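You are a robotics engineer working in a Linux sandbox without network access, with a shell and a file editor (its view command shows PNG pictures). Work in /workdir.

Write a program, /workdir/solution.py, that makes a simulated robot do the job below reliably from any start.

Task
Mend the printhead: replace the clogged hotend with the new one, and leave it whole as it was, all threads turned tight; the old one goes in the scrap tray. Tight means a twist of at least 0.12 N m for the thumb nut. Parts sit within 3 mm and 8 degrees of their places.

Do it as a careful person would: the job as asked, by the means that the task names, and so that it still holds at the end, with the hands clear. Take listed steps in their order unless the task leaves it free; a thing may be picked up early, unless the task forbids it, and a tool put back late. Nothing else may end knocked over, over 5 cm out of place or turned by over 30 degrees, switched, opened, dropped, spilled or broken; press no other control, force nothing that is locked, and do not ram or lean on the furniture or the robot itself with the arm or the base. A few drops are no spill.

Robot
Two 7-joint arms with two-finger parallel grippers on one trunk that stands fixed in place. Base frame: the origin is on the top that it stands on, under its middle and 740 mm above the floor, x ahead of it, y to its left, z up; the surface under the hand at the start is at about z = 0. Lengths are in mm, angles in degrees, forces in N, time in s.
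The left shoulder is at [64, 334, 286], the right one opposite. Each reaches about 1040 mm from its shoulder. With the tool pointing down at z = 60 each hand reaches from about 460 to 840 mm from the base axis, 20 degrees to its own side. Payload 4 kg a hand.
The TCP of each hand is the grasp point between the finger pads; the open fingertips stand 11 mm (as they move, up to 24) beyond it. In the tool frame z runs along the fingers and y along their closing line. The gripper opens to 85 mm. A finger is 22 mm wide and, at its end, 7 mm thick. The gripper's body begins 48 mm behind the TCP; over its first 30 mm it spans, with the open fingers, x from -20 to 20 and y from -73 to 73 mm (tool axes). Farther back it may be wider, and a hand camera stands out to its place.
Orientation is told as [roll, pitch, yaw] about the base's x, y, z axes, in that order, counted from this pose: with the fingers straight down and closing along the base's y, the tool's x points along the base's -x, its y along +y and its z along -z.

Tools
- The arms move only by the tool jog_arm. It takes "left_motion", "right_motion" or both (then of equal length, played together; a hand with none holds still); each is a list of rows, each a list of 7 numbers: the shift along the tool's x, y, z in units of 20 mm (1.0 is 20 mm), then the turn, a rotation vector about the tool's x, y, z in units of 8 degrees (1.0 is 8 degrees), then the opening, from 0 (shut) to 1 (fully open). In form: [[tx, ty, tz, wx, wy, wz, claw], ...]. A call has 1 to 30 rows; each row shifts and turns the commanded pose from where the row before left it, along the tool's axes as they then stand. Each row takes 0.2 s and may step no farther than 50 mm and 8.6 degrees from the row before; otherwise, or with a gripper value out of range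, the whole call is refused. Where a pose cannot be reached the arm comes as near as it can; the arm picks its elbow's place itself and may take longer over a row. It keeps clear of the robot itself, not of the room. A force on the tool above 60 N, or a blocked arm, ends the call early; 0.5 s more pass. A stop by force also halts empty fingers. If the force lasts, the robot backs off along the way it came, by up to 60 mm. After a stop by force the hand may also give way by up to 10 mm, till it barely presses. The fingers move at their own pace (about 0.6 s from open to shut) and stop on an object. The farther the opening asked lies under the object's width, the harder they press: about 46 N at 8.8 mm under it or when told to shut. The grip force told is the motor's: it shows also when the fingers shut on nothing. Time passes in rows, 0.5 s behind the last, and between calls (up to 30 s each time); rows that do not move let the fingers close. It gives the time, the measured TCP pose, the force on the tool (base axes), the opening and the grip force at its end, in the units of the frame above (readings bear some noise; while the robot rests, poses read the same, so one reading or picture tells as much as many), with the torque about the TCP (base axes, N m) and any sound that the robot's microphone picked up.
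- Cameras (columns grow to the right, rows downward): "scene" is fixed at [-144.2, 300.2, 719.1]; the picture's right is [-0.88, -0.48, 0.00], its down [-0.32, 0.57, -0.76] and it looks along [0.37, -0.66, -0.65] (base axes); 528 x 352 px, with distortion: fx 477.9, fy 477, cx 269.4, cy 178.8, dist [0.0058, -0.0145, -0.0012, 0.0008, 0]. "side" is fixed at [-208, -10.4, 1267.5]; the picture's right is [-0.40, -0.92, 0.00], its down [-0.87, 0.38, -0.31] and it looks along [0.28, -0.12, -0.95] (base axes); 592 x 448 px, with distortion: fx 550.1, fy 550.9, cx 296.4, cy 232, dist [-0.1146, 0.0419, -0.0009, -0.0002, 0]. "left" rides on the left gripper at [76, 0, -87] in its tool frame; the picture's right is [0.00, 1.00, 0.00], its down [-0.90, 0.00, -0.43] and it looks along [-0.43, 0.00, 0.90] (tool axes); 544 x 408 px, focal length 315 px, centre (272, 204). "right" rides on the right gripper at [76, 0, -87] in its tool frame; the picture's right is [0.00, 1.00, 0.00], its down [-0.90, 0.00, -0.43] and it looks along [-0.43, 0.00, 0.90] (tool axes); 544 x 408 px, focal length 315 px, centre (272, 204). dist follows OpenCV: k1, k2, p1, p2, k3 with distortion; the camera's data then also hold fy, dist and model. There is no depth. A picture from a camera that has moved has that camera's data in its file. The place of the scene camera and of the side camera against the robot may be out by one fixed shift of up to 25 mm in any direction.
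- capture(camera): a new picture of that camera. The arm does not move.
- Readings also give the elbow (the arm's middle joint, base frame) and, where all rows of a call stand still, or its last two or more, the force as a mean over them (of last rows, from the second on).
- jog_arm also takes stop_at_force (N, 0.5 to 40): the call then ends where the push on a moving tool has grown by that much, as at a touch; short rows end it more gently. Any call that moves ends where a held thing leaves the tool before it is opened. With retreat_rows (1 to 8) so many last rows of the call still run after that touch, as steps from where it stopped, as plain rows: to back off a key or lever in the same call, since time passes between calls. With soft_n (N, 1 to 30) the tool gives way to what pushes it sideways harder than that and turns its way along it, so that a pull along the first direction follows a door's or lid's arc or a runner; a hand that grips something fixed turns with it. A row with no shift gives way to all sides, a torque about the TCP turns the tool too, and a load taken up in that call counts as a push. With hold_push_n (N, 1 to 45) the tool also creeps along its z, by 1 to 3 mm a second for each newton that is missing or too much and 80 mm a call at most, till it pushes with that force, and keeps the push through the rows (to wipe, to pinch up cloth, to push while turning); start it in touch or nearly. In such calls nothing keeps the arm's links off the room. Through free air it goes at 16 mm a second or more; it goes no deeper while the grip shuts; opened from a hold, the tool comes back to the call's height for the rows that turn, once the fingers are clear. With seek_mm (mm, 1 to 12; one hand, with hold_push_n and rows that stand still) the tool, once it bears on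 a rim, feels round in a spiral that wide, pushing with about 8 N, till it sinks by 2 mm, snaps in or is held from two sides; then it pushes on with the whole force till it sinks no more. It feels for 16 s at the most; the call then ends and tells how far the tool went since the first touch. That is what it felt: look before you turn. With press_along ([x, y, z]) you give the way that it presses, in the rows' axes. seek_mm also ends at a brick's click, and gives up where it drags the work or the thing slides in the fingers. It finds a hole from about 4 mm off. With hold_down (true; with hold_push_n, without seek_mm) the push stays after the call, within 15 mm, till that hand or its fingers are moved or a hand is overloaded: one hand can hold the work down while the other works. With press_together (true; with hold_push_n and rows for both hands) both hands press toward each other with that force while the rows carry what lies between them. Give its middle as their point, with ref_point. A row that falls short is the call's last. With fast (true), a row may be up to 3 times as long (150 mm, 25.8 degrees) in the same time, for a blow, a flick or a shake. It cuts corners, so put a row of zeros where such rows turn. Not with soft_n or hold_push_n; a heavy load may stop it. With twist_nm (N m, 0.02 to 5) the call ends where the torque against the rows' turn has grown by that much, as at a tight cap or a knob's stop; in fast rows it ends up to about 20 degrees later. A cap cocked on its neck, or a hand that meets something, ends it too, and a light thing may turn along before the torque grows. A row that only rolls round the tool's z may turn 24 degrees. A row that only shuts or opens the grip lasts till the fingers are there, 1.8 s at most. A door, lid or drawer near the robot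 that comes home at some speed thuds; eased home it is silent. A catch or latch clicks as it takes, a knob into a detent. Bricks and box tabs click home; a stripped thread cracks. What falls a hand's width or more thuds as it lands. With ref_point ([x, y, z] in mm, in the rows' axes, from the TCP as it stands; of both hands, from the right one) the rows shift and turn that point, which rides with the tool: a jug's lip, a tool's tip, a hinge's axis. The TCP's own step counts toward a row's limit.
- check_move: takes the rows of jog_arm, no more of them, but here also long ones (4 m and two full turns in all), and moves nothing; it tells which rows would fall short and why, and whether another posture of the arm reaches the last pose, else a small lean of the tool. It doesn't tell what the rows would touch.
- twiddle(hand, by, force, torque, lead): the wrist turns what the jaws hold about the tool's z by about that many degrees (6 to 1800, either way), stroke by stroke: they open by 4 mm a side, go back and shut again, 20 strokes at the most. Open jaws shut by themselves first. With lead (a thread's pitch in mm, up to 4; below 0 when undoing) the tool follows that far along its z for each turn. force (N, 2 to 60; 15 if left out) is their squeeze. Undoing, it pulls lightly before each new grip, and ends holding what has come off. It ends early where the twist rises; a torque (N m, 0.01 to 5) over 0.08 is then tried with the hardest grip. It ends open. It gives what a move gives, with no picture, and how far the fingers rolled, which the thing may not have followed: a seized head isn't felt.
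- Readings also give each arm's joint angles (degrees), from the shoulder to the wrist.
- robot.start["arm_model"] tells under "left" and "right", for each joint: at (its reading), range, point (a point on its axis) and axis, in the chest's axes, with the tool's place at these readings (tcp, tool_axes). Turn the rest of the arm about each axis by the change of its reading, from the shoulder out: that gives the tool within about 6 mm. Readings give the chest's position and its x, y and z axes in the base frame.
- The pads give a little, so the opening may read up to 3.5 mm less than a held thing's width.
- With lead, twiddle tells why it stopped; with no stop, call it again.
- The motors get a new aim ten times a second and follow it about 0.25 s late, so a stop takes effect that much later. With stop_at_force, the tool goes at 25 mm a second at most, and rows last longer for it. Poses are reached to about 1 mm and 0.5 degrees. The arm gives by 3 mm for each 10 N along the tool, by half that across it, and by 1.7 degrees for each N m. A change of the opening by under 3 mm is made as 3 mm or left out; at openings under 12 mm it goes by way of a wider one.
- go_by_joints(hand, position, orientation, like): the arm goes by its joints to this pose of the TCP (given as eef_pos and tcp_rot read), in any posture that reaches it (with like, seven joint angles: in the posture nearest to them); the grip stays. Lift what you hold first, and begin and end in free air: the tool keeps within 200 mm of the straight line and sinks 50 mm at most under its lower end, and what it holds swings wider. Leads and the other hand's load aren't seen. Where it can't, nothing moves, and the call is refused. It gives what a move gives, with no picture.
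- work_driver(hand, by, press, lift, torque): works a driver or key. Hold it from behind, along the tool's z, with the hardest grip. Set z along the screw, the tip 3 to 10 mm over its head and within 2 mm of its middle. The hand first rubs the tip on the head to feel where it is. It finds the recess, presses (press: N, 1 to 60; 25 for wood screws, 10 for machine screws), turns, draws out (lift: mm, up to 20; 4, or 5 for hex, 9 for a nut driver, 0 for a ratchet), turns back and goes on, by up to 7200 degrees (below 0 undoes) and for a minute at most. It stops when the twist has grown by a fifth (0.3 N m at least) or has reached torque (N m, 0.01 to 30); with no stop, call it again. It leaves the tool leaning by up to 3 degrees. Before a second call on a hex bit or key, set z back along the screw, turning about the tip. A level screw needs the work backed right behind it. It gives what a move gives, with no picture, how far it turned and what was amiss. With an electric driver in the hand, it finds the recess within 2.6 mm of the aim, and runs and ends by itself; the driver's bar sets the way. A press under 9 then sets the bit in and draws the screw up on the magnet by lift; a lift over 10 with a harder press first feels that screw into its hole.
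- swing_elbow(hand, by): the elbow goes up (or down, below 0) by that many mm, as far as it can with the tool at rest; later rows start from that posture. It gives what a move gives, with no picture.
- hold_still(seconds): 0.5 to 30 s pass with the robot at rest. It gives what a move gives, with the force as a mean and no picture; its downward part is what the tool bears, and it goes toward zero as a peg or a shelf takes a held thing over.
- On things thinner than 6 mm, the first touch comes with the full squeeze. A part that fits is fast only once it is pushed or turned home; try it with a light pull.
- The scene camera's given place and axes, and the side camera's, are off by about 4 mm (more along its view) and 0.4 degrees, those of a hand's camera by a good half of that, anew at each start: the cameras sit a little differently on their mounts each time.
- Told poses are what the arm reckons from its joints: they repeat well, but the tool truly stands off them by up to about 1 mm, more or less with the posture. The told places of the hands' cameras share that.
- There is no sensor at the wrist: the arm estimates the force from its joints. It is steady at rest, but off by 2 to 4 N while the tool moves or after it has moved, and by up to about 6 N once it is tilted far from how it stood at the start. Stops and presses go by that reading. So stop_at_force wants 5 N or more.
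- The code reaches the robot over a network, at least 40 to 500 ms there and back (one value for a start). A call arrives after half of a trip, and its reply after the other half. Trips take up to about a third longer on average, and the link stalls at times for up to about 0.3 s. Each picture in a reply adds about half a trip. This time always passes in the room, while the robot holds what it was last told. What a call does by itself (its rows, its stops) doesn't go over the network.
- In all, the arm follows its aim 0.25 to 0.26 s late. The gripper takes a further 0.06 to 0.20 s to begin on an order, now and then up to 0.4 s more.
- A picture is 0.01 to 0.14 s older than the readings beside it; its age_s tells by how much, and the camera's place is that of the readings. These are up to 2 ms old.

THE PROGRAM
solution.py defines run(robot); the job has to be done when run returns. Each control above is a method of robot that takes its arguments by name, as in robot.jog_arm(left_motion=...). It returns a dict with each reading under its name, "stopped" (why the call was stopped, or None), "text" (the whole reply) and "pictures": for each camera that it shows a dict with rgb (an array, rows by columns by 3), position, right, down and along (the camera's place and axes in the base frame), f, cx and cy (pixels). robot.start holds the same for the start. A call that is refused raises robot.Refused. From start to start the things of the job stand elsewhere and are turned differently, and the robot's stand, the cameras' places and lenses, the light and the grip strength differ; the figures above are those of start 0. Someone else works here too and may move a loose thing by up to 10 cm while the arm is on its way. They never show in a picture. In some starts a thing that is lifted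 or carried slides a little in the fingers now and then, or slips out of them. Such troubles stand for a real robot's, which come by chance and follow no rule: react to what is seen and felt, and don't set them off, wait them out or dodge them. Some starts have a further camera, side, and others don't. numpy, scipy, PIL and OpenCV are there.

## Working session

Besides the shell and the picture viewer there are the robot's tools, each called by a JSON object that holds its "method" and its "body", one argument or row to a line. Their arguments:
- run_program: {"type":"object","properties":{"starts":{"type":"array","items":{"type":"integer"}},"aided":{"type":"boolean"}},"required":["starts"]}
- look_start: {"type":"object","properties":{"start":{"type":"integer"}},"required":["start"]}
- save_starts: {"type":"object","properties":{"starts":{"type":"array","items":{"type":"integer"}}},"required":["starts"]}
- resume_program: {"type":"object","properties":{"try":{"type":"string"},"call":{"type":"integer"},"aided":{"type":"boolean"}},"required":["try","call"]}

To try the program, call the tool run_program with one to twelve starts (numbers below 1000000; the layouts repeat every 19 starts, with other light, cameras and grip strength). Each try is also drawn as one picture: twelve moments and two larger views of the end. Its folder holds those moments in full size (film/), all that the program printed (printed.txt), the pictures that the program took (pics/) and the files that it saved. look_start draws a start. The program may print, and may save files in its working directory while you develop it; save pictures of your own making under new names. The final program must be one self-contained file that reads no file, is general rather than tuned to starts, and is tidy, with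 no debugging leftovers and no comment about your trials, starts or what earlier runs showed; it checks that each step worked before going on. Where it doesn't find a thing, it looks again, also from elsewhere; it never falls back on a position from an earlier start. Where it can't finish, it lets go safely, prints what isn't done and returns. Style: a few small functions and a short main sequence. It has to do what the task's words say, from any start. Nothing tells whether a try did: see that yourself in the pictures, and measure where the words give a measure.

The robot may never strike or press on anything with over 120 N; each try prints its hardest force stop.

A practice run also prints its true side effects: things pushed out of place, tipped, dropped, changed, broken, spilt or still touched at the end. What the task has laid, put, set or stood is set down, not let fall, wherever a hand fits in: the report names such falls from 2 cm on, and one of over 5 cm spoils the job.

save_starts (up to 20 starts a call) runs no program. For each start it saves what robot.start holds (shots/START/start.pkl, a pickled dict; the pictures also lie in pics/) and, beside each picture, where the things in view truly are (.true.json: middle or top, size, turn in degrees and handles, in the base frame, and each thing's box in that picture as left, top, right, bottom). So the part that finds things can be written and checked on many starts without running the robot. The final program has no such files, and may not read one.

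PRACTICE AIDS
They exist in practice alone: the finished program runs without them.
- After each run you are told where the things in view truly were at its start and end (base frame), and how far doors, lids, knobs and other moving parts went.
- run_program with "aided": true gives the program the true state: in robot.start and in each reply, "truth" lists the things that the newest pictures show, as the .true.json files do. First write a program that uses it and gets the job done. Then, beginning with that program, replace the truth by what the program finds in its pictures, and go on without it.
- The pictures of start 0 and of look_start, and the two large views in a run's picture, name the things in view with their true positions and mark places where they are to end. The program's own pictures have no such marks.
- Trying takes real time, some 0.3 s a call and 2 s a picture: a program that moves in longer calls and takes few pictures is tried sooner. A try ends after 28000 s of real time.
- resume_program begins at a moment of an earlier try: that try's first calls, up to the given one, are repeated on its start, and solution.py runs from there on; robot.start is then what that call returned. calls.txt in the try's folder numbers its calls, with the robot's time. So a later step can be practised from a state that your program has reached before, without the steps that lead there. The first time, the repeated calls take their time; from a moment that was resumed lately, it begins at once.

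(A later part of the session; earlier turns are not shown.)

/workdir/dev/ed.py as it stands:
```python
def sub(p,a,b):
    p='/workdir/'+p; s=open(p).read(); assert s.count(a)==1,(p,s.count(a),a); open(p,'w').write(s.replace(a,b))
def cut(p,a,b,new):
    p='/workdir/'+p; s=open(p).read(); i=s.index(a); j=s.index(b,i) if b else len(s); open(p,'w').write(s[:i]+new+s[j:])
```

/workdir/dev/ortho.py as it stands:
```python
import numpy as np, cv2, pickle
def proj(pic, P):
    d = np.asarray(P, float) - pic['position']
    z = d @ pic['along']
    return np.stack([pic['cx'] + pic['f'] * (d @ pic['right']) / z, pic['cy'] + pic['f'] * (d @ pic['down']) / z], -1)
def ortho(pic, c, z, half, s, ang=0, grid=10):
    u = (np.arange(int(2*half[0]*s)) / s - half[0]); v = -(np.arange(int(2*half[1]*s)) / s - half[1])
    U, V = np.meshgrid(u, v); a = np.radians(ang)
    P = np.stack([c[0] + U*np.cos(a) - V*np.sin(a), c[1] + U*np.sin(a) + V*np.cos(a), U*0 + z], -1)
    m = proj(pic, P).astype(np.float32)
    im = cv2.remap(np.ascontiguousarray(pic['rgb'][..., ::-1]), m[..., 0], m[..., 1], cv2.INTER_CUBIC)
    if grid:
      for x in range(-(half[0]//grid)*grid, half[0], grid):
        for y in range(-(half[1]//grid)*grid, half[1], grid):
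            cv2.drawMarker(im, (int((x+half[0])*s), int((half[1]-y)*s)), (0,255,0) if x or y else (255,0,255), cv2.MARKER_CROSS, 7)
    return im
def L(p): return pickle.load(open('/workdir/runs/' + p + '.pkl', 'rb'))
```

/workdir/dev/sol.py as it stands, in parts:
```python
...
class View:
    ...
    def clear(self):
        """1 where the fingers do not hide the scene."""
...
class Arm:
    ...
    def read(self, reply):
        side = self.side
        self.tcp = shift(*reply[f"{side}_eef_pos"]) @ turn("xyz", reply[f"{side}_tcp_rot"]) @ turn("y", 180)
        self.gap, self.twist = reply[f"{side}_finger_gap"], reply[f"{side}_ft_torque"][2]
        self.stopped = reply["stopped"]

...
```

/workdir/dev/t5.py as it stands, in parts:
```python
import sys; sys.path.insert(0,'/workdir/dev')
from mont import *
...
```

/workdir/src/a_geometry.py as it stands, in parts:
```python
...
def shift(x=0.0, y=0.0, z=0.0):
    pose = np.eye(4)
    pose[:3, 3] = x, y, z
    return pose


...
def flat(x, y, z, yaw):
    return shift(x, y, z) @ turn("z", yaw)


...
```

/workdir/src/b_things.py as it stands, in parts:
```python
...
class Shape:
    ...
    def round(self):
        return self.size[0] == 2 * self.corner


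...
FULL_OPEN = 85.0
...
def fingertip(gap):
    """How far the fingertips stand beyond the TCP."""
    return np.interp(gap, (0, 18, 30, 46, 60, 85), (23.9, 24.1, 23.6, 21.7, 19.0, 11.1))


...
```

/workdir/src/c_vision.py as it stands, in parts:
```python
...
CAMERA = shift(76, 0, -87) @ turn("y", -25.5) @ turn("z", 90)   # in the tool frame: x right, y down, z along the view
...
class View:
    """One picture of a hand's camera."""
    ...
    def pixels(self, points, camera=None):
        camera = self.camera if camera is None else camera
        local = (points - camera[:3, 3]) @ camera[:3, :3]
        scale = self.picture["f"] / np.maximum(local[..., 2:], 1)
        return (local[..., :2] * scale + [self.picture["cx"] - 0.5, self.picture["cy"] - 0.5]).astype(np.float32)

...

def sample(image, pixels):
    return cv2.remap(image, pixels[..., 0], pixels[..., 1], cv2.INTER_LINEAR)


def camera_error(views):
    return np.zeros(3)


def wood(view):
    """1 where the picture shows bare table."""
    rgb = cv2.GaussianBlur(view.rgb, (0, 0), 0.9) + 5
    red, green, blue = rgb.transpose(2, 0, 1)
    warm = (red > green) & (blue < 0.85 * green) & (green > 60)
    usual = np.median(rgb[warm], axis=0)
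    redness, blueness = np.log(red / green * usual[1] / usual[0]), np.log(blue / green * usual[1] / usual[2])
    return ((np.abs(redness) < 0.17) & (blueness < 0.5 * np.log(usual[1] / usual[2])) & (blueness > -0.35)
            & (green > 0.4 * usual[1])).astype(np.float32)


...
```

```bash
cd /workdir && sed -n 1020,1072p runs/014_start50/log.txt | cut -c1-190 | grep -v "< stroke"; grep -h -B2 -A3 seek_mm runs/014_start{44,45,46,51}/log.txt | grep -v pic | sed 's/ q \[[^]]*\]//' | cut -c1-260
```

```text
1191.5      jog l 1  [173.2, -330.0, 94.8] [-0.2, -7.9, -127.5] g 18.1 40.8 F [-0.5, 2.8, 0.4] T -0.07 q [73, 56, -9, 55, 1, 63, -131]  
1191.5 > stroke right thumb nut  {'limit': 0.4}
1194.5      jog l 10 {'twist_nm': 0.4} [174.9, -335.1, 94.5] [0.2, -8.0, 164.9] g 18.1 40.9 F [-2.2, -4.3, -1.1] T 0.02 q [71, 67, -22, 33, 13, 83, -67]  
1195.9      jog l 1  [175.0, -335.1, 94.3] [0.1, -8.0, 164.8] g 27.6 0.1 F [0.6, 0.7, -1.8] T -0.02 q [71, 67, -22, 33, 13, 83, -67]  
1198.8      jog l 12  [175.1, -330.5, 94.2] [0.1, -8.1, -127.5] g 27.6 0.1 F [2.0, 2.5, -2.5] T 0.13 q [73, 56, -8, 55, 1, 62, -131]  
1200.0      jog l 1  [173.6, -329.2, 93.8] [-0.2, -8.0, -127.6] g 17.6 40.9 F [0.1, 4.9, -1.2] T 0.06 q [73, 56, -8, 55, 1, 62, -131]  
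1200.0 > stroke right thumb nut  {'limit': 0.4}
1202.6      jog l 10 {'twist_nm': 0.4} [175.5, -335.6, 93.7] [0.1, -7.8, 164.9] g 17.6 40.6 F [0.7, -5.4, -0.5] T 0.06 q [71, 67, -21, 33, 13, 83, -67]  
1204.0      jog l 1  [175.6, -335.6, 93.7] [0.0, -7.8, 164.8] g 28.4 0.1 F [0.8, 1.2, -0.6] T -0.03 q [71, 67, -21, 33, 13, 84, -67]  
1207.0      jog l 12  [175.4, -330.4, 94.4] [-0.2, -7.9, -127.4] g 28.4 0.0 F [1.6, 1.2, -0.7] T -0.14 q [73, 57, -8, 55, 0, 63, -131]  
1208.0      jog l 1  [173.8, -329.3, 94.4] [-0.4, -7.8, -127.5] g 17.6 41.2 F [1.0, 4.1, 0.4] T -0.02 q [73, 57, -8, 55, 0, 63, -131]  
1208.0 > stroke right thumb nut  {'limit': 0.4}
1210.7      jog l 10 {'twist_nm': 0.4} [176.0, -335.6, 94.1] [0.3, -8.0, 165.0] g 17.6 40.6 F [0.5, -3.8, -0.4] T 0.14 q [71, 67, -21, 33, 12, 83, -67]  
1212.1      jog l 1  [176.1, -335.6, 94.1] [0.3, -8.0, 164.8] g 28.4 0.0 F [1.6, 2.1, -0.1] T 0.08 q [71, 67, -21, 33, 12, 83, -67]  
1215.1      jog l 12  [175.2, -329.8, 94.6] [-0.1, -8.0, -127.7] g 28.4 0.0 F [1.9, 1.6, -0.1] T 0.01 q [73, 56, -8, 55, 0, 63, -130]  
1216.3      jog l 1  [173.9, -329.1, 94.4] [-0.4, -7.9, -127.4] g 18.1 41.4 F [0.0, 4.7, 0.5] T -0.15 q [74, 56, -8, 55, 0, 63, -130]  
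1216.3 > stroke right thumb nut  {'limit': 0.4}
1220.0      jog l 10 {'twist_nm': 0.4} [176.2, -335.5, 94.1] [0.4, -8.0, 164.9] g 18.1 41.3 F [0.4, -5.3, -2.1] T 0.3 q [71, 67, -21, 34, 12, 83, -67]  
1221.6      jog l 1  [176.2, -335.5, 94.0] [0.3, -8.0, 164.8] g 27.6 0.1 F [1.5, 1.6, -1.7] T 0.14 q [71, 67, -21, 34, 12, 83, -67]  
1224.6      jog l 12  [175.9, -330.1, 94.1] [0.2, -8.0, -127.5] g 27.6 0.0 F [1.5, 0.9, -0.4] T 0.12 q [74, 56, -7, 55, 0, 62, -130]  
1225.6      jog l 1  [174.1, -328.8, 93.9] [-0.1, -7.9, -127.6] g 18.1 41.2 F [-1.9, 3.8, 0.4] T 0.07 q [74, 56, -7, 55, 0, 62, -130]  
1225.6 > stroke right thumb nut  {'limit': 0.4}
1228.2      jog l 10 {'twist_nm': 0.4} [176.4, -335.6, 93.9] [0.2, -7.8, 165.1] g 18.1 40.7 F [0.1, -5.9, -2.0] T 0.13 q [71, 67, -21, 33, 12, 83, -67]  
1229.8      jog l 1  [176.5, -335.7, 93.9] [0.1, -7.8, 165.0] g 27.6 0.0 F [2.0, 1.3, -2.1] T 0.15 q [71, 67, -21, 33, 12, 83, -67]  
1232.7      jog l 12  [176.2, -329.4, 94.8] [0.0, -7.9, -127.6] g 27.6 0.0 F [1.4, 2.5, -1.3] T 0.03 q [74, 56, -7, 55, 0, 62, -130]  
1233.7      jog l 1  [174.6, -328.6, 93.9] [-0.3, -7.8, -127.7] g 17.6 41.1 F [-0.5, 3.5, -0.3] T -0.11 q [74, 56, -7, 55, 0, 63, -130]  
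1233.7 > stroke right thumb nut  {'limit': 0.4}
1236.3      jog l 10 {'twist_nm': 0.4} [177.0, -335.6, 93.7] [0.2, -7.8, 165.0] g 17.6 41.2 F [-0.7, -5.2, -1.4] T 0.13 q [71, 67, -21, 33, 12, 83, -67]  
1237.7      jog l 1  [177.2, -335.6, 93.7] [0.2, -7.8, 164.9] g 27.6 0.1 F [0.6, 2.1, -1.7] T 0.11 q [71, 67, -21, 33, 12, 83, -67]  
1240.7      jog l 12  [177.1, -329.6, 94.1] [0.0, -8.0, -127.3] g 27.6 0.2 F [1.8, 2.6, -1.0] T 0.03 q [73, 56, -7, 55, 0, 62, -130]  
1241.8      jog l 1  [174.6, -328.1, 94.0] [-0.4, -7.9, -127.4] g 17.2 40.9 F [-1.0, 6.0, 0.4] T -0.02 q [74, 56, -7, 55, 0, 63, -130]  
1241.8 > stroke right thumb nut  {'limit': 0.4}
1244.4      jog l 10 {'twist_nm': 0.4} [177.5, -335.8, 93.8] [0.4, -8.0, 164.7] g 17.2 40.5 F [-0.8, -7.7, -0.9] T 0.1 q [71, 67, -21, 33, 12, 83, -67]  
1245.8      jog l 1  [177.5, -335.8, 93.7] [0.4, -8.0, 164.6] g 28.4 0.2 F [0.8, 2.0, -0.5] T 0.1 q [71, 67, -21, 33, 12, 83, -66]  
1248.8      jog l 12  [177.0, -329.0, 94.2] [0.3, -8.1, -127.7] g 28.4 0.1 F [1.1, 1.6, -2.3] T 0.02 q [73, 56, -7, 56, 0, 62, -130]  
1250.0      jog l 1  [175.1, -327.8, 94.6] [-0.5, -8.0, -127.7] g 17.6 40.9 F [-1.3, 4.2, 0.6] T 0.01 q [73, 56, -7, 55, 0, 63, -130]  
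1250.0 > stroke right thumb nut  {'limit': 0.4}
1252.5      jog l 10 {'twist_nm': 0.4} [177.6, -335.9, 94.2] [0.4, -7.6, 164.8] g 17.6 40.5 F [-0.2, -8.5, -1.4] T 0.11 q [71, 67, -21, 34, 12, 83, -67]  
1254.1      jog l 1  [177.7, -335.9, 94.2] [0.5, -7.7, 164.8] g 28.4 0.0 F [0.6, 1.3, -1.4] T 0.03 q [71, 67, -21, 34, 12, 83, -67]  
1257.1      jog l 12  [177.6, -329.7, 94.6] [-0.1, -8.0, -127.5] g 28.4 0.1 F [0.9, 1.4, -1.6] T 0.04 q [73, 56, -7, 55, 0, 62, -130]  
1258.1      jog l 1  [174.9, -327.8, 94.3] [-0.4, -8.0, -127.6] g 18.1 40.3 F [-1.6, 4.5, 0.0] T -0.03 q [73, 56, -8, 55, 0, 63, -130]  
1258.1 > stroke right thumb nut  {'limit': 0.4}
1261.1      jog l 10 {'twist_nm': 0.4} [177.4, -335.7, 94.2] [0.5, -7.8, 164.8] g 18.1 40.3 F [-2.1, -7.8, -1.1] T 0.04 q [71, 67, -19, 34, 10, 82, -66]  
1261.1 > felt_twist right thumb nut  
 568.5      jog l 10 {'stop_at_force': 8} [164.5, -99.5, 75.2] [0.2, 14.8, 179.9] g 22.0 52.8 F [-0.1, 1.0, -1.2] T 0.05  
 570.3      jog l 6 {'stop_at_force': 7} [164.7, -100.1, 72.8] [0.2, 14.8, 179.9] g 22.0 53.0 F [0.7, 0.3, -0.8] T 0.03 stopped in row 5 (left hand): the force on the tool changed by as much as was asked; the commanded pose now li 
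 579.5      jog l 3 {'hold_push_n': 8, 'seek_mm': 3} [166.0, -98.9, 68.9] [0.9, 15.2, -179.8] g 22.0 53.6 F [0.8, 0.0, 1.8] T -0.05 stopped in row 3 (left hand): it sank and bears again, or is held from two sides; the commanded pose is now th 
 580.7      jog l 1  [166.0, -98.8, 68.8] [0.9, 15.2, -179.8] g 28.4 0.0 F [0.6, 0.2, 1.2] T -0.04  
 581.8      jog l 2  [165.6, -99.2, 125.4] [1.0, 15.2, -179.8] g 28.4 0.1 F [0.6, 1.0, 0.4] T -0.1  
 583.0      jog l 1  [165.9, -99.2, 124.5] [0.9, 15.2, -179.8] g 28.4 0.0 F [0.8, 0.8, 0.6] T -0.1  
--
1045.3      jog l 4 {'stop_at_force': 8} [172.1, -333.7, 106.7] [0.2, -8.0, 179.9] g 17.8 48.6 F [-1.4, 1.1, 1.6] T 0.3  
1047.0      jog l 6 {'stop_at_force': 7} [172.6, -334.0, 105.5] [0.5, -8.0, 179.9] g 17.8 48.6 F [-0.2, 0.8, 0.3] T 0.01 stopped in row 5 (left hand): the force on the tool changed by as much as was asked; the commanded pose now li 
1054.6      jog l 3 {'hold_push_n': 8, 'seek_mm': 3} [172.8, -333.7, 97.9] [1.2, -7.6, -180.0] g 17.8 48.5 F [0.1, -1.4, 1.0] T 0.38 stopped in row 3 (left hand): it sank and bears again, or is held from two sides; the commanded pose is now th 
1055.7      jog l 1  [172.8, -333.7, 97.8] [1.2, -7.6, -180.0] g 27.6 0.1 F [-0.5, 0.2, 0.3] T 0.37  
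1056.6      jog l 1  [173.0, -333.3, 125.2] [1.2, -7.5, -180.0] g 27.6 0.1 F [-1.5, -0.6, -0.4] T 0.15  
1057.5      jog l 1  [173.0, -333.4, 125.3] [1.2, -7.6, -180.0] g 27.6 0.1 F [-1.3, -1.3, 0.1] T 0.08  
--
 588.0      jog l 11 {'stop_at_force': 8} [170.6, -99.2, 73.7] [0.2, 0.2, 0.2] g 22.0 39.5 F [0.4, -0.3, 0.5] T 0.07  
 590.0      jog l 6 {'stop_at_force': 7} [170.8, -99.8, 69.8] [0.2, 0.2, 0.2] g 22.0 40.0 F [-1.5, 0.5, 1.4] T 0.01 stopped in row 5 (left hand): the force on the tool changed by as much as was asked; the commanded pose now li 
 600.4      jog l 3 {'hold_push_n': 8, 'seek_mm': 3} [169.8, -99.4, 66.2] [0.2, 0.5, 0.1] g 22.0 39.4 F [-0.5, -0.2, 2.2] T 0.1 stopped in row 3 (left hand): it sank and bears again, or is held from two sides; the commanded pose is now th 
 601.7      jog l 1  [169.8, -99.5, 66.1] [0.2, 0.5, 0.1] g 28.8 0.0 F [-0.5, -0.3, 1.2] T 0.1  
 603.1      jog l 2  [169.5, -99.8, 125.2] [0.2, 0.5, 0.1] g 28.8 0.1 F [-1.4, -0.4, 1.2] T -0.01  
 604.2      jog l 1  [169.3, -99.7, 124.7] [0.2, 0.5, 0.1] g 28.8 0.0 F [-1.3, -0.3, 1.4] T -0.02  
--
 610.0      jog l 4 {'stop_at_force': 8} [169.5, -66.0, 105.6] [-0.1, -0.3, 49.9] g 18.1 46.9 F [-1.6, -0.3, 1.2] T 0.14  
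 612.0      jog l 6 {'stop_at_force': 7} [169.8, -66.6, 99.8] [-0.1, -0.3, 49.9] g 18.1 46.7 F [-0.5, -1.5, 2.1] T 0.15 stopped in row 6 (left hand): the force on the tool changed by as much as was asked; the commanded pose now li 
 629.3      jog l 3 {'hold_push_n': 8, 'seek_mm': 3} [169.6, -66.7, 98.7] [0.0, -0.9, 48.9] g 18.1 47.4 F [0.1, 0.8, 9.9] T 0.15  
 630.8      jog l 1  [169.6, -66.6, 98.7] [0.0, -0.9, 49.0] g 27.5 0.0 F [-0.8, -0.4, 0.1] T 0.13  
 631.7      jog l 1  [169.0, -66.5, 119.3] [0.2, -0.8, 49.2] g 27.5 0.0 F [-0.1, -1.1, 1.7] T -0.02  
 632.7      jog l 1  [169.1, -66.2, 119.2] [0.3, -0.8, 49.2] g 27.5 0.1 F [0.3, -0.9, 1.9] T -0.01  
```

```bash
cd /workdir && awk '/> screw_down right/{f=1} f{print; n++} n>34{exit}' runs/014_start50/log.txt | cut -c1-230 | grep -v "stroke"; awk '/> screw_down right/{f=1} f{print}' runs/014_start50/log.txt | grep "stopped" | cut -c1-300 | head
```

```text
 985.8 > screw_down right thumb nut {'tighten': True}
 985.8 > run_down right thumb nut  
 985.8 > reach_for right thumb nut 
 985.8     chk (row 2: the arm would meet the robot's body; short by 28.0 mm and 0.0 degrees; no clear po
 985.8     chk (row 5: the arm would meet the robot's body; short by 28.0 mm and 0.0 degrees; no clear po
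 985.8     chk (row 2: the arm would meet the robot's body; short by 28.0 mm and 0.0 degrees; no clear po
 985.8     chk (row 5: the arm would meet the robot's body; short by 28.0 mm and 0.0 degrees; no clear po
 988.2      jog l 6  [172.8, -332.8, 125.4] [0.1, -8.1, -157.4] g 28.4 0.1 F [0.5, 1.8, -2.5] T 0.05 q [69, 60, -22, 44, 11, 75, -105]  
 988.9      jog l 1  [172.4, -332.6, 125.3] [0.2, -8.1, -157.6] g 28.4 0.0 F [1.0, 1.7, -2.0] T 0.05 q [69, 60, -22, 45, 11, 75, -105]  
 988.9    pic 42 new[158, -300, 43]/-90/0 clamp[170, -300, 53]/-90/0 cover[170, -300, 61]/-90/0 nut[170, -266, 73]/172/0 nut[170, -334, 77]/-28/0 clo[266, -465, 11]/-2/0 tray[266, -465, 11]/-47/0
 990.4      jog l 4 {'stop_at_force': 8} [172.7, -331.8, 105.7] [0.1, -8.1, -157.6] g 28.4 0.1 F [1.6, 1.7, -1.2] T 0.0 q [69, 61, -22, 46, 11, 72, -105]  
 992.2      jog l 6 {'stop_at_force': 7} [172.8, -332.3, 93.8] [0.1, -8.1, -157.6] g 28.4 0.0 F [1.5, 1.6, 0.0] T 0.09 q [69, 61, -21, 47, 11, 71, -105]  
 992.2 > start_thread right thumb nut  
 993.0      jog l 1  [172.8, -332.6, 94.3] [0.2, -8.1, -157.6] g 28.4 0.2 F [1.4, 1.6, 0.2] T 0.07 q [69, 61, -21, 47, 11, 71, -105]  
 994.9      jog l 7  [171.8, -331.0, 94.0] [0.1, -8.2, -127.5] g 28.4 0.1 F [0.8, 1.0, 0.2] T -0.06 q [71, 57, -15, 55, 8, 62, -135]  
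 995.9      jog l 1  [171.9, -331.1, 94.2] [0.1, -8.2, -127.5] g 17.6 41.0 F [1.0, 0.5, 0.6] T -0.05 q [71, 57, -15, 55, 8, 62, -135]  
 998.5      jog l 10 {'twist_nm': 0.4} [173.3, -334.9, 93.9] [0.2, -8.1, 164.8] g 17.6 40.8 F [-0.7, 1.0, 2.0] T 0.17 q [70, 68, -27, 33, 17, 84, -69]  
 999.5      jog l 1  [173.4, -334.3, 93.3] [0.1, -8.1, 164.8] g 28.4 0.1 F [0.5, 2.0, -0.9] T 0.05 q [70, 68, -27, 34, 17, 83, -69]  
1002.4      jog l 12  [172.7, -331.4, 94.8] [0.2, -8.2, -127.5] g 28.4 0.0 F [0.4, 2.2, 0.1] T 0.03 q [71, 57, -15, 55, 8, 62, -135]  
1003.4      jog l 1  [172.3, -331.0, 94.8] [0.1, -8.2, -127.5] g 18.1 41.0 F [-0.3, 3.0, 0.0] T 0.0 q [71, 57, -15, 55, 8, 62, -135]  
1004.6      jog l 2 {'stop_at_force': 7} [172.3, -331.0, 94.8] [0.2, -8.2, -127.5] g 18.1 40.8 F [0.2, 2.0, -0.2] T 0.01 q [71, 57, -15, 55, 7, 62, -135] stopped in row 2 (left hand): the force on the tool changed by as much as wa
1005.6      jog l 1  [172.4, -331.1, 94.9] [0.2, -8.2, -127.5] g 27.6 0.0 F [1.2, 1.6, -0.4] T -0.02 q [71, 57, -15, 55, 8, 62, -135]  
1006.8      jog l 3  [171.7, -331.7, 94.8] [0.2, -7.7, -127.5] g 27.6 0.0 F [0.9, 1.3, -0.9] T 0.03 q [71, 57, -15, 54, 8, 63, -135]  
1007.9      jog l 1  [171.8, -331.7, 94.8] [0.2, -7.7, -127.5] g 18.1 40.6 F [1.1, 1.2, -0.6] T 0.04 q [71, 57, -15, 54, 8, 63, -135]  
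1010.5      jog l 10 {'twist_nm': 0.4} [172.8, -334.8, 94.6] [-0.3, -7.9, 164.9] g 18.1 41.1 F [1.9, 0.8, 1.0] T -0.03 q [70, 68, -26, 33, 17, 84, -69]  
1011.5      jog l 1  [173.5, -334.9, 93.6] [-0.3, -7.9, 164.9] g 27.6 0.0 F [-0.1, 0.7, -1.1] T 0.05 q [70, 68, -26, 33, 17, 84, -69]  
1014.5      jog l 12  [171.7, -331.5, 94.6] [-0.1, -7.9, -127.5] g 27.6 0.0 F [1.1, 2.0, -0.5] T 0.09 q [71, 57, -14, 54, 7, 63, -134]  
1015.6      jog l 1  [171.8, -331.6, 94.8] [-0.2, -8.0, -127.5] g 18.1 40.6 F [-0.5, 1.1, 0.2] T 0.16 q [71, 57, -14, 54, 7, 63, -134]  
1018.3      jog l 10 {'twist_nm': 0.4} [172.6, -334.8, 94.3] [-0.3, -8.1, 164.9] g 17.6 41.0 F [-3.1, 1.3, 0.0] T 0.23 q [70, 68, -27, 32, 18, 85, -69]  
1004.6      jog l 2 {'stop_at_force': 7} [172.3, -331.0, 94.8] [0.2, -8.2, -127.5] g 18.1 40.8 F [0.2, 2.0, -0.2] T 0.01 q [71, 57, -15, 55, 7, 62, -135] stopped in row 2 (left hand): the force on the tool changed by as much as was asked; the commanded pose now li 
1140.8      jog l 10 {'twist_nm': 0.4} [177.6, -330.8, 94.8] [-0.3, -8.2, -156.7] g 17.6 40.7 F [0.6, 3.6, 0.6] T -0.07 q [70, 61, -16, 47, 6, 71, -103] stopped in row 6 (left hand): the torque grew by the amount asked; the commanded pose is now the measured one 
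1294.5      jog l 10 {'twist_nm': 0.4} [172.9, -333.7, 95.1] [-0.4, -8.3, -173.8] g 17.6 40.7 F [-0.8, 2.0, -0.5] T 0.11 q [72, 63, -14, 40, 5, 77, -86] stopped in row 8 (left hand): the torque grew by the amount asked; the commanded pose is now the measured one 
1310.8      jog l 10 {'twist_nm': 0.4} [173.4, -333.2, 94.4] [-0.1, -7.8, -164.6] g 17.6 41.0 F [1.0, 0.7, -1.4] T -0.09 q [72, 61, -12, 44, 3, 73, -94] stopped in row 7 (left hand): the torque grew by the amount asked; the commanded pose is now the measured one 
1335.3      jog l 5 {'twist_nm': 0.4} [170.0, -265.8, 93.0] [0.1, 0.1, -136.8] g 17.6 40.9 F [1.3, 1.0, -1.0] T 0.05 q [82, 51, 6, 66, -5, 62, -118] stopped in row 3 (left hand): the torque grew by the amount asked; the commanded pose is now the measured one 
```

```bash
cd /workdir && cat dev/mont.py dev/t4.py dev/t5.py | head -150; cat > dev/ds.py <<'EOF'
import sys, os, glob, pickle; sys.path.insert(0,'/workdir/dev')
import numpy as np, cv2
def load(run):
    return [pickle.load(open(f,'rb')) for f in sorted(glob.glob(f'/workdir/runs/{run}/v*.pkl'))]
RUNS=sorted(os.path.basename(os.path.dirname(f)) for f in glob.glob('/workdir/runs/*/v001.pkl'))
def grid(ims,cols,path,scale=1):
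    h=max(i.shape[0] for i in ims); w=max(i.shape[1] for i in ims); rows=-(-len(ims)//cols)
    o=np.zeros((rows*h,cols*w,3),np.uint8)
    for k,i in enumerate(ims):
        if i.ndim==2: i=np.dstack([i]*3)
        o[k//cols*h:k//cols*h+i.shape[0],k%cols*w:k%cols*w+i.shape[1]]=np.clip(i,0,255)
    if scale!=1: o=cv2.resize(o,None,fx=scale,fy=scale,interpolation=cv2.INTER_AREA if scale<1 else cv2.INTER_CUBIC)
    cv2.imwrite(path,o[...,::-1])
def label(im,t):
    im=np.ascontiguousarray(np.clip(im,0,255).astype(np.uint8)); cv2.putText(im,str(t),(3,13),0,.42,(0,0,0),3); cv2.putText(im,str(t),(3,13),0,.42,(255,255,255),1); return im
EOF
python - <<'EOF'
import sys; sys.path.insert(0,'/workdir/dev')
from ds import *
d=load('014_start43'); print(len(d))
grid([label(x['picture']['rgb'],f"{x['picture']['n']} {x['held']}") for x in d[:30]],5,'/workdir/v/a.png',0.7)
EOF
```

```text
import sys, numpy as np, cv2, pickle
sys.path.insert(0,'/workdir/dev')
from ortho import L
def mont(ims, cols, out, s=1):
    h = max(i.shape[0] for i in ims); w = max(i.shape[1] for i in ims)
    rows = -(-len(ims)//cols); M = np.zeros((rows*h, cols*w, 3), np.uint8)
    for k, i in enumerate(ims):
        M[k//cols*h:k//cols*h+i.shape[0], k%cols*w:k%cols*w+i.shape[1]] = i if i.ndim == 3 else i[..., None]
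    if s != 1: M = cv2.resize(M, None, fx=s, fy=s, interpolation=cv2.INTER_AREA if s < 1 else cv2.INTER_CUBIC)
    cv2.imwrite(out, M)
if __name__ == '__main__':
    mont([np.ascontiguousarray(L(p)['rgb'][..., ::-1]) for p in sys.argv[3:]], int(sys.argv[2]), sys.argv[1])
import sys; sys.path.insert(0,'/workdir/dev')
from mont import *
from scipy.optimize import minimize
from scipy.ndimage import map_coordinates
import itertools
np.set_printoptions(precision=2, suppress=True, linewidth=200)
A=np.radians(25.5)
AX=np.array([[0,1,0],[-np.cos(A),0,-np.sin(A)],[-np.sin(A),0,np.cos(A)]])
def prj(P,off):
    l=(P-(np.array([76,0,-87.])+off))@AX.T
    return np.array([271.5,203.5])+314.6*l[...,:2]/l[...,2:]
def segs(g,d):
    tip=11.1; out=[]; wx=11
    t1,t2,ln,tn=d
    # dark side given as a third point
    for s in (1,-1):
        out+=[((-wx,s*g,tip-7),(-wx,s*g,tip-34),(0,s*g,0)),((-6,s*g,tip),(6,s*g,tip),(0,s*g,0)),((wx,s*(g+t1),tip-5),(wx,s*(g+t1),tip-ln+2),(0,s*g,0)),
              ((wx,s*(g+t2),tip-12),(wx,s*(g+t2),tip-ln+2),(wx,s*(g+20),0)),((wx,s*(g+1.5),tip-tn),(wx,s*(g+6),tip-tn),(wx,s*(g+3),0)),((wx,s*(g+2),tip-ln),(wx,s*(g+6),tip-ln),(wx,s*(g+3),-50))]
    return np.array(out,float)
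def score(G,off,d,g,each=False):
    S=prj(segs(g,d),off); t=S[:,1]-S[:,0]; ln=np.linalg.norm(t,axis=1); n=np.stack([t[:,1],-t[:,0]],1)/ln[:,None]
    n*=np.sign(((S[:,0]-S[:,2])*n).sum(1))[:,None]
    P=S[:,0,None]+t[:,None]*np.linspace(0,1,20)[:,None]
    v=sum(map_coordinates(G[i],[P[...,1],P[...,0]],order=3,prefilter=False)*n[:,i,None] for i in (0,1))
    v=v.mean(1)
    return v if each else v.sum()
def grads(im,s):
    b=cv2.GaussianBlur(im,(0,0),s); return np.gradient(b)[::-1]
if __name__=='__main__':
  d=np.array([1.3,7,37.5,1.]); D={}
  for s in (20,21,22,23,26,28,30,31,33,34,36,37):
    pics=[L(f'010_start{s}/{n}') for n in 's2 s3 s4 h3'.split()]
    im=np.sqrt(np.mean([p['rgb'].mean(2) for p in pics],0)).astype(np.float32); g=np.mean([p['gap'] for p in pics])/2
    G=grads(im,2.5); off=max((np.array(o,float) for o in itertools.product(range(-6,7,2),range(-6,7,2),range(-8,9,2))),key=lambda o:score(G,o,d,g))
    D[s]=[im,g,off]
  for it,sg in enumerate((1.5,.8,.8,.8)):
    for s in D:
        im,g,off=D[s][:3]; G=grads(im,sg)
        D[s]=[im,g,minimize(lambda o:-score(G,o,d,g),off,method='Nelder-Mead',options=dict(initial_simplex=off+np.vstack([np.zeros(3),np.eye(3)]),xatol=.01)).x,G]
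    d=minimize(lambda d:-sum(score(G,o,d,g) for im,g,o,G in D.values()),d,method='Nelder-Mead',options=dict(initial_simplex=d+.3*np.vstack([np.zeros(4),np.eye(4)]),xatol=.01)).x
    print(d)
  for s,(im,g,o,G) in D.items(): print(s,o,g,score(G,o,d,g,True))
  print(np.mean([v[2] for v in D.values()],0),np.std([v[2] for v in D.values()],0))
  pickle.dump({s:v[2] for s,v in D.items()},open('v/offs.pkl','wb'))
import sys; sys.path.insert(0,'/workdir/dev')
from mont import *
from scipy.optimize import minimize
from scipy.ndimage import map_coordinates
from scipy.spatial.transform import Rotation
np.set_printoptions(precision=2, suppress=True, linewidth=200)
offs=pickle.load(open('v/offs.pkl','rb'))
def proj(pic,off,P):
    l=(P-(pic['position']+pic['R']@off))@np.array([pic[k] for k in ('right','down','along')]).T
    return np.array([271.5,203.5])+314.6*l[...,:2]/l[...,2:]
def circ(r,z,c=(0,0),n=40):
    a=np.linspace(0,2*np.pi,n,endpoint=False); return np.c_[c[0]+r*np.cos(a),c[1]+r*np.sin(a),z+0*a]
def rrect(l,w,z,r=3):
    a=np.radians(np.repeat([0,90,180,270],4)+np.tile([0,30,60,90],4)); s=np.repeat([[1,1],[-1,1],[-1,-1],[1,-1]],4,0)
    return np.c_[s*[l/2-r,w/2-r]+r*np.c_[np.cos(a),np.sin(a)],z+0*a]
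def loop(pic,off,V,T,hull,sign):
    px=proj(pic,off,T(V))
    if hull: i=cv2.convexHull(px.astype(np.float32),returnPoints=False)[:,0]; V,px=V[i],px[i]
    area=cv2.contourArea(px.astype(np.float32),True); P=[];N=[]
    d=np.roll(px,-1,0)-px; s=np.r_[0,np.cumsum(np.linalg.norm(d,axis=1))]; u=np.arange(0,s[-1],2.); k=np.searchsorted(s,u,'right')-1
    P=V[k]+(np.roll(V,-1,0)-V)[k]*((u-s[k])/np.diff(s)[k])[:,None]; N=np.c_[d[k,1],-d[k,0]]/np.diff(s)[k,None]*np.sign(area)*sign
    return P,N
def fit(pic,off,tone,loops,c,free,sg=.8):
    im=cv2.GaussianBlur(pic['rgb'].astype(np.float32)@np.array(tone,np.float32),(0,0),sg); G=np.gradient(im)[::-1]
    def T(p):
        R=Rotation.from_euler('z',p[3],degrees=True).as_matrix(); return lambda V:V@R.T+c+p[:3]
    p=np.zeros(4)
    for it in range(2):
        P,N=map(np.vstack,zip(*[loop(pic,off,V,T(p),h,s) for V,h,s in loops]))
        def f(x):
            q=p.copy(); q[free]=x; px=proj(pic,off,T(q)(P))
            v=-sum(map_coordinates(G[i],px.T[::-1],order=3,prefilter=False)*N[:,i] for i in (0,1))
            return -np.tanh(v/25).mean()
        r=minimize(f,p[free],method='Nelder-Mead',options=dict(initial_simplex=p[free]+np.vstack([np.zeros(len(free)),np.eye(len(free))]),xatol=.01)); p[free]=r.x
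    return p,-r.fun
cover=[(np.vstack([rrect(46,88,55),rrect(46,88,67)]),1,1),(circ(19,67),0,-1)]
nut=[(np.vstack([circ(9,67),circ(9,78)]),1,1)]
E=[]
for s in offs:
    row=[]
    for n in ('h1','h2'):
        pic=L(f'010_start{s}/{n}'); c=np.array([t['centre'] for t in pic['truth'] if t['name']=='fan cover'][0])*[1,1,0]
        a,sa=fit(pic,offs[s],(-1,.6,.4),cover,c,[0,1,3]); b,_=fit(pic,offs[s],(-1,.6,.4),cover,c,[0,1,2,3])
        n1,s1=fit(pic,offs[s],(1,0,-1),nut,c+[0,34,0],[0,1]); n2,s2=fit(pic,offs[s],(1,0,-1),nut,c-[0,34,0],[0,1])
        print(s,n,a[[0,1,3]],'%.2f'%sa,b[:3],n1[:2],n2[:2],'%.2f %.2f'%(s1,s2)); row.append(np.r_[a[[0,1,3]],b[:3],n1[:2],n2[:2]])
    E.append(row)
print(np.mean(E,0)); print(np.std(E,0))
43
```

View /workdir/v/a.png

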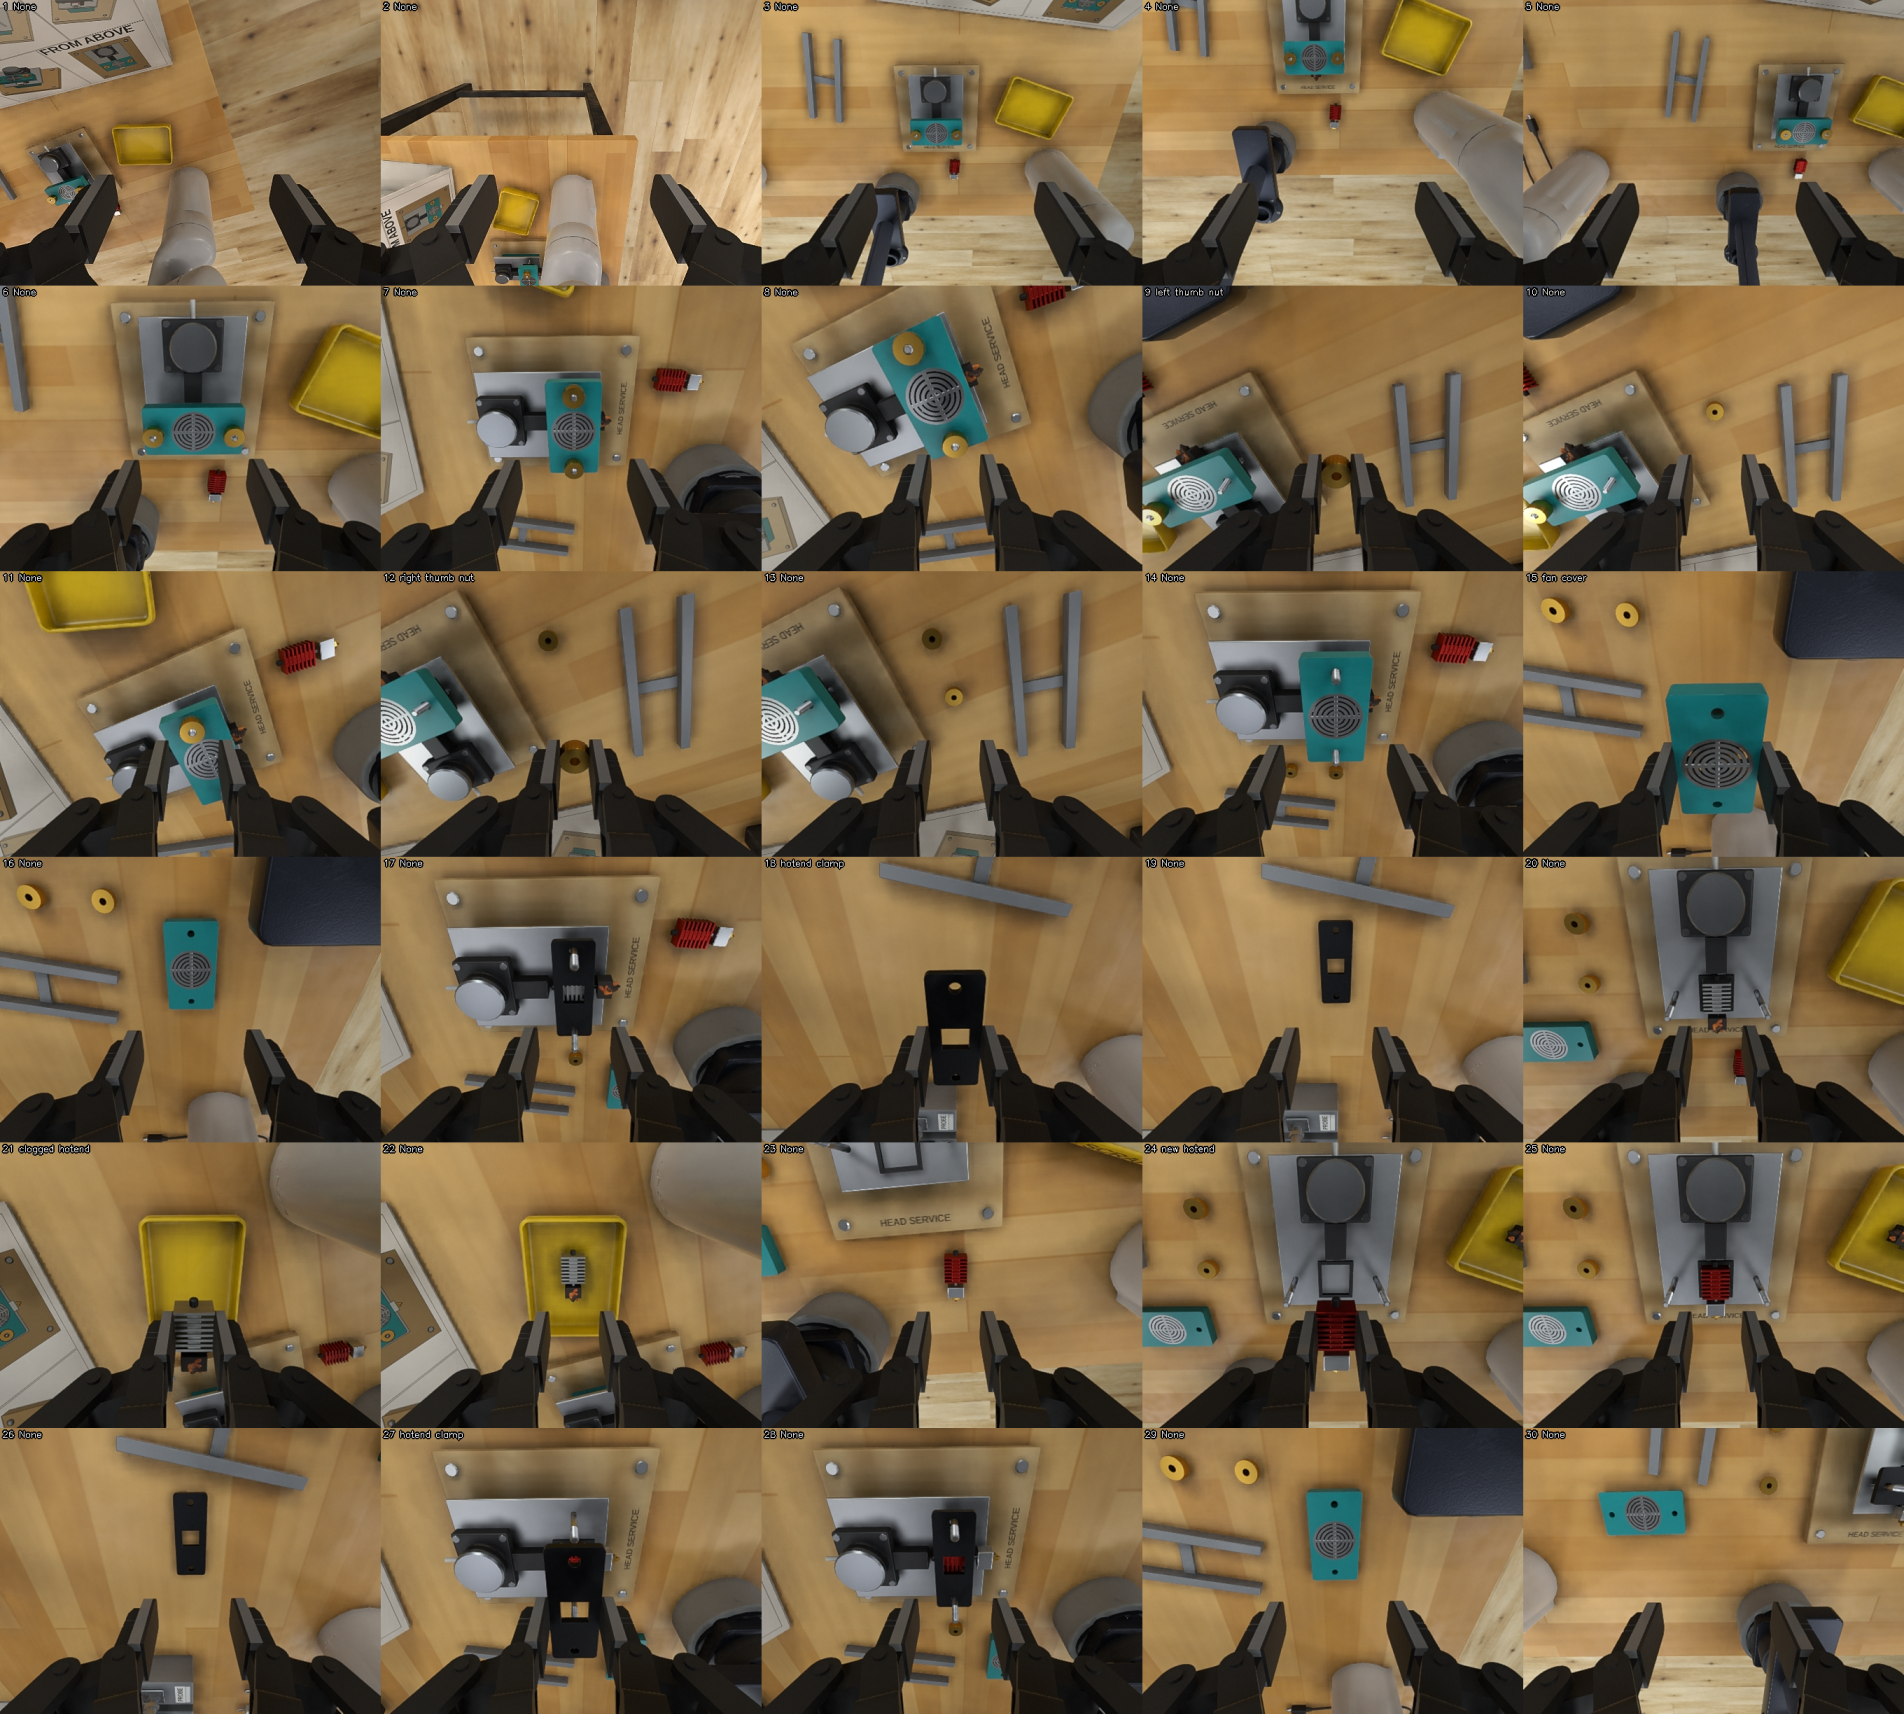

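```bash
cd /workdir && cat > dev/p2.py <<'EOF'
from ed import *
cut('src/c_vision.py','def camera_error(','def wood(','''def slopes(image, blur):
    return np.dstack(np.gradient(cv2.GaussianBlur(image, (0, 0), blur))[::-1])


def climb(merit, start, step=1.0):
    """The nearby maximum of a function, and its value there."""
    simplex = start + np.vstack([np.zeros(len(start)), np.diag(np.broadcast_to(step, len(start)))])
    best = minimize(lambda x: -merit(x), start, method="Nelder-Mead", options=dict(initial_simplex=simplex, xatol=0.02))
    return best.x, -best.fun


def camera_error(views):
    """How far the camera sits off its nominal place on the hand, from where it shows the fully open fingers."""
    half, tip = views[0].gap / 2, fingertip(FULL_OPEN)
    edges = np.array([  # two ends and a point on the darker side
        ((-11, 0, -7), (-11, 0, -34), (0, 0, -11)), ((-6, 0, 0), (6, 0, 0), (0, 0, -11)),
        ((11, 1.45, -5), (11, 1.45, -35), (0, 0, -11)), ((11, 6.6, -12), (11, 6.6, -35), (11, 20, -11)),
        ((11, 1.5, -3.55), (11, 6, -3.55), (11, 3, -11)), ((11, 2, -37.3), (11, 6, -37.3), (11, 3, -61))]) + (0, half, tip)
    edges = np.concatenate([edges, edges * (1, -1, 1)])
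    grey = np.sqrt(np.mean([view.rgb.mean(axis=2) for view in views], axis=0))

    def contrast(error, slope):
        a, b, dark = views[0].pixels(edges, shift(*error) @ CAMERA).transpose(1, 0, 2)
        across = (b - a)[:, ::-1] * (1, -1) / norm(b - a, axis=1, keepdims=True)
        across *= np.sign(((a - dark) * across).sum(axis=1, keepdims=True))
        return (sample(slope, np.linspace(a, b, 20)) * across).sum() / 20

    coarse, fine = slopes(grey, 2.5), slopes(grey, 1.0)
    tries = np.array(list(itertools.product(range(-6, 7, 2), range(-6, 7, 2), range(-8, 9, 2))), float)
    error = max(tries, key=lambda error: contrast(error, coarse))
    for slope in (coarse, fine):
        error = climb(lambda error: contrast(error, slope), error)[0]
    return error


''')
cut('src/c_vision.py','def sample(','def slopes(','''def sample(image, pixels):
    """The image between its pixels; 0 beyond its border."""
    x, y = np.moveaxis(np.clip(pixels, -1, np.array(image.shape[1::-1]) - 0.001), -1, 0) + 1
    padded = cv2.copyMakeBorder(image, 1, 1, 1, 1, cv2.BORDER_CONSTANT)
    column, row = x.astype(int), y.astype(int)
    right, down = (part.reshape(x.shape + (1,) * (image.ndim - 2)) for part in (x - column, y - row))
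    return ((padded[row, column] * (1 - right) + padded[row, column + 1] * right) * (1 - down)
            + (padded[row + 1, column] * (1 - right) + padded[row + 1, column + 1] * right) * down)


''')
EOF
cd dev && python p2.py && cd .. && cat >> dev/ds.py <<'EOF'
def src():
    import types
    m=types.ModuleType('S'); sys.modules['S']=m
    code=''.join(open(f).read() for f in sorted(glob.glob('/workdir/src/*.py')))
    open('/workdir/v/S.py','w').write(code); exec(compile(code,'/workdir/v/S.py','exec'),m.__dict__); return m
S=src()
np.set_printoptions(precision=2, suppress=True, linewidth=200)
NAMES = {S.NUT: 'thumb nut', S.COVER: 'fan cover', S.CLAMP: 'hotend clamp', S.NEW_HOTEND: 'new hotend', S.OLD_HOTEND: 'clogged hotend', S.TRAY: 'scrap tray'}
def true_poses(truth, shape):
    out = []
    for t in truth:
        if t['name'] == NAMES[shape]:
            c = t['centre']; hot = 'hotend' in t['name'] and 'clamp' not in t['name']
            p = S.flat(c[0], c[1], t['foot_top_z'][0], t['yaw'] + 90 * hot) @ S.shift(12 * hot)
            out.append((p, t['tilt']))
    return out
def errors(run,d=None):
    f=f'/workdir/v/err_{run}.pkl'
    if not os.path.exists(f):
        d=d or load(run); V=[S.View(x['picture'],x['gap'],np.zeros(3)) for x in d[:5]]
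        pickle.dump(dict(right=S.camera_error(V[:2]),left=S.camera_error(V[2:5])),open(f,'wb'))
    return pickle.load(open(f,'rb'))
def views(run):
    d=load(run); e=errors(run,d)
    for x in d: x['view']=S.View(x['picture'],x['gap'],e[x['side']]); x['truth']=x['picture'].get('truth',[]); x['n']=x['picture']['n']; x['run']=run
    return d
def crop(x,pose,half=40,zoom=3,draw=None):
    v=x['view']; c=v.pixels(pose[:3,3]+[0,0,6]); 
    if not (10<c[0]<534 and 10<c[1]<390): return None
    M=np.array([[zoom,0,zoom*(half-c[0])],[0,zoom,zoom*(half-c[1])]],np.float32)
    im=cv2.warpAffine(x['picture']['rgb'],M,(2*half*zoom,)*2,flags=cv2.INTER_CUBIC)
    for P,col in draw or []:
        for p in v.pixels(P): cv2.circle(im,tuple(int(round(q*4)) for q in M@[*p,1]),3,col,-1,shift=2)
    return im
EOF
python - <<'EOF'
import sys,time; sys.path.insert(0,'/workdir/dev')
from ds import *
for r in RUNS:
    t=time.time(); print(r,errors(r),'%.1f'%(time.time()-t))
EOF
```

```text
013_start0 {'right': array([-0.47, -1.09,  3.39]), 'left': array([ 0.21,  0.78, -5.81])} 0.3
013_start17 {'right': array([ 0.84,  1.31, -4.9 ]), 'left': array([-2.61,  0.29,  1.18])} 0.2
013_start2 {'right': array([2.81, 3.16, 0.47]), 'left': array([ 4.8 , -0.72, -2.32])} 0.3
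013_start4 {'right': array([-0.04,  0.55, -0.59]), 'left': array([-2.42,  0.12,  1.  ])} 0.3
014_start39 {'right': array([-0.8 , -0.14, -0.22]), 'left': array([ 2.42,  1.01, -1.18])} 0.2
014_start41 {'right': array([ 0.86, -1.25,  2.2 ]), 'left': array([0.07, 0.08, 0.31])} 0.3
014_start42 {'right': array([-1.48,  2.74,  0.44]), 'left': array([-2.45, -1.78, -0.25])} 0.3
014_start43 {'right': array([-1.65, -1.85, -0.42]), 'left': array([-0.38, -2.19,  4.57])} 0.2
014_start44 {'right': array([-0.02,  2.48, -0.2 ]), 'left': array([-2.28,  0.11,  0.86])} 0.2
014_start45 {'right': array([-1.24, -2.04,  0.2 ]), 'left': array([-1.08,  1.61,  0.1 ])} 0.3
014_start46 {'right': array([ 2.59,  0.79, -0.33]), 'left': array([ 0.95,  1.76, -2.9 ])} 0.2
014_start47 {'right': array([-0.36, -2.29, -4.94]), 'left': array([ 0.08,  0.88, -1.99])} 0.3
014_start50 {'right': array([-0.59,  1.05, -2.37]), 'left': array([-0.26, -1.39, -1.13])} 0.3
014_start51 {'right': array([-0.02,  0.28,  2.03]), 'left': array([-1.51, -0.1 ,  0.79])} 0.3
014_start53 {'right': array([-1.81,  1.76, -1.3 ]), 'left': array([ 0.35, -0.58,  0.81])} 0.2
014_start55 {'right': array([ 1.88,  4.12, -5.67]), 'left': array([-2.4 , -1.81,  6.  ])} 0.2
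```

```bash
cd /workdir && cat > dev/t7.py <<'EOF'
import sys,time; sys.path.insert(0,'/workdir/dev')
from ds import *
import random; random.seed(1)
D=[x for r in RUNS for x in views(r)]
def cases(shape,cond):
    out=[]
    for x in D:
        for p,tilt in true_poses(x['truth'],shape):
            v=x['view']; px=v.pixels(p[:3,3]); d=S.norm(p[:3,3]-v.camera[:3,3])
            if 30<px[0]<514 and 30<px[1]<350 and cond(x,p,d) and S.sample(v.clear(),px[None])[0]>(-1 if x['held'] else .5): out.append((x,p))
    random.shuffle(out); return out
ims=[]
for cond,n in ((lambda x,p,d:p[2,3]<3 and d<260,36),(lambda x,p,d:p[2,3]<3 and d>330,12),(lambda x,p,d:60<p[2,3]<75 and d<200,24),(lambda x,p,d:p[2,3]>85,24)):
    for x,p in cases(S.NUT,cond)[:n]:
        ims.append(label(crop(x,p,26,3),x['run'][9:]+'/%d'%x['n']))
grid(ims,12,'v/a.png')
EOF
python dev/t7.py
```

```text
(no output)
```

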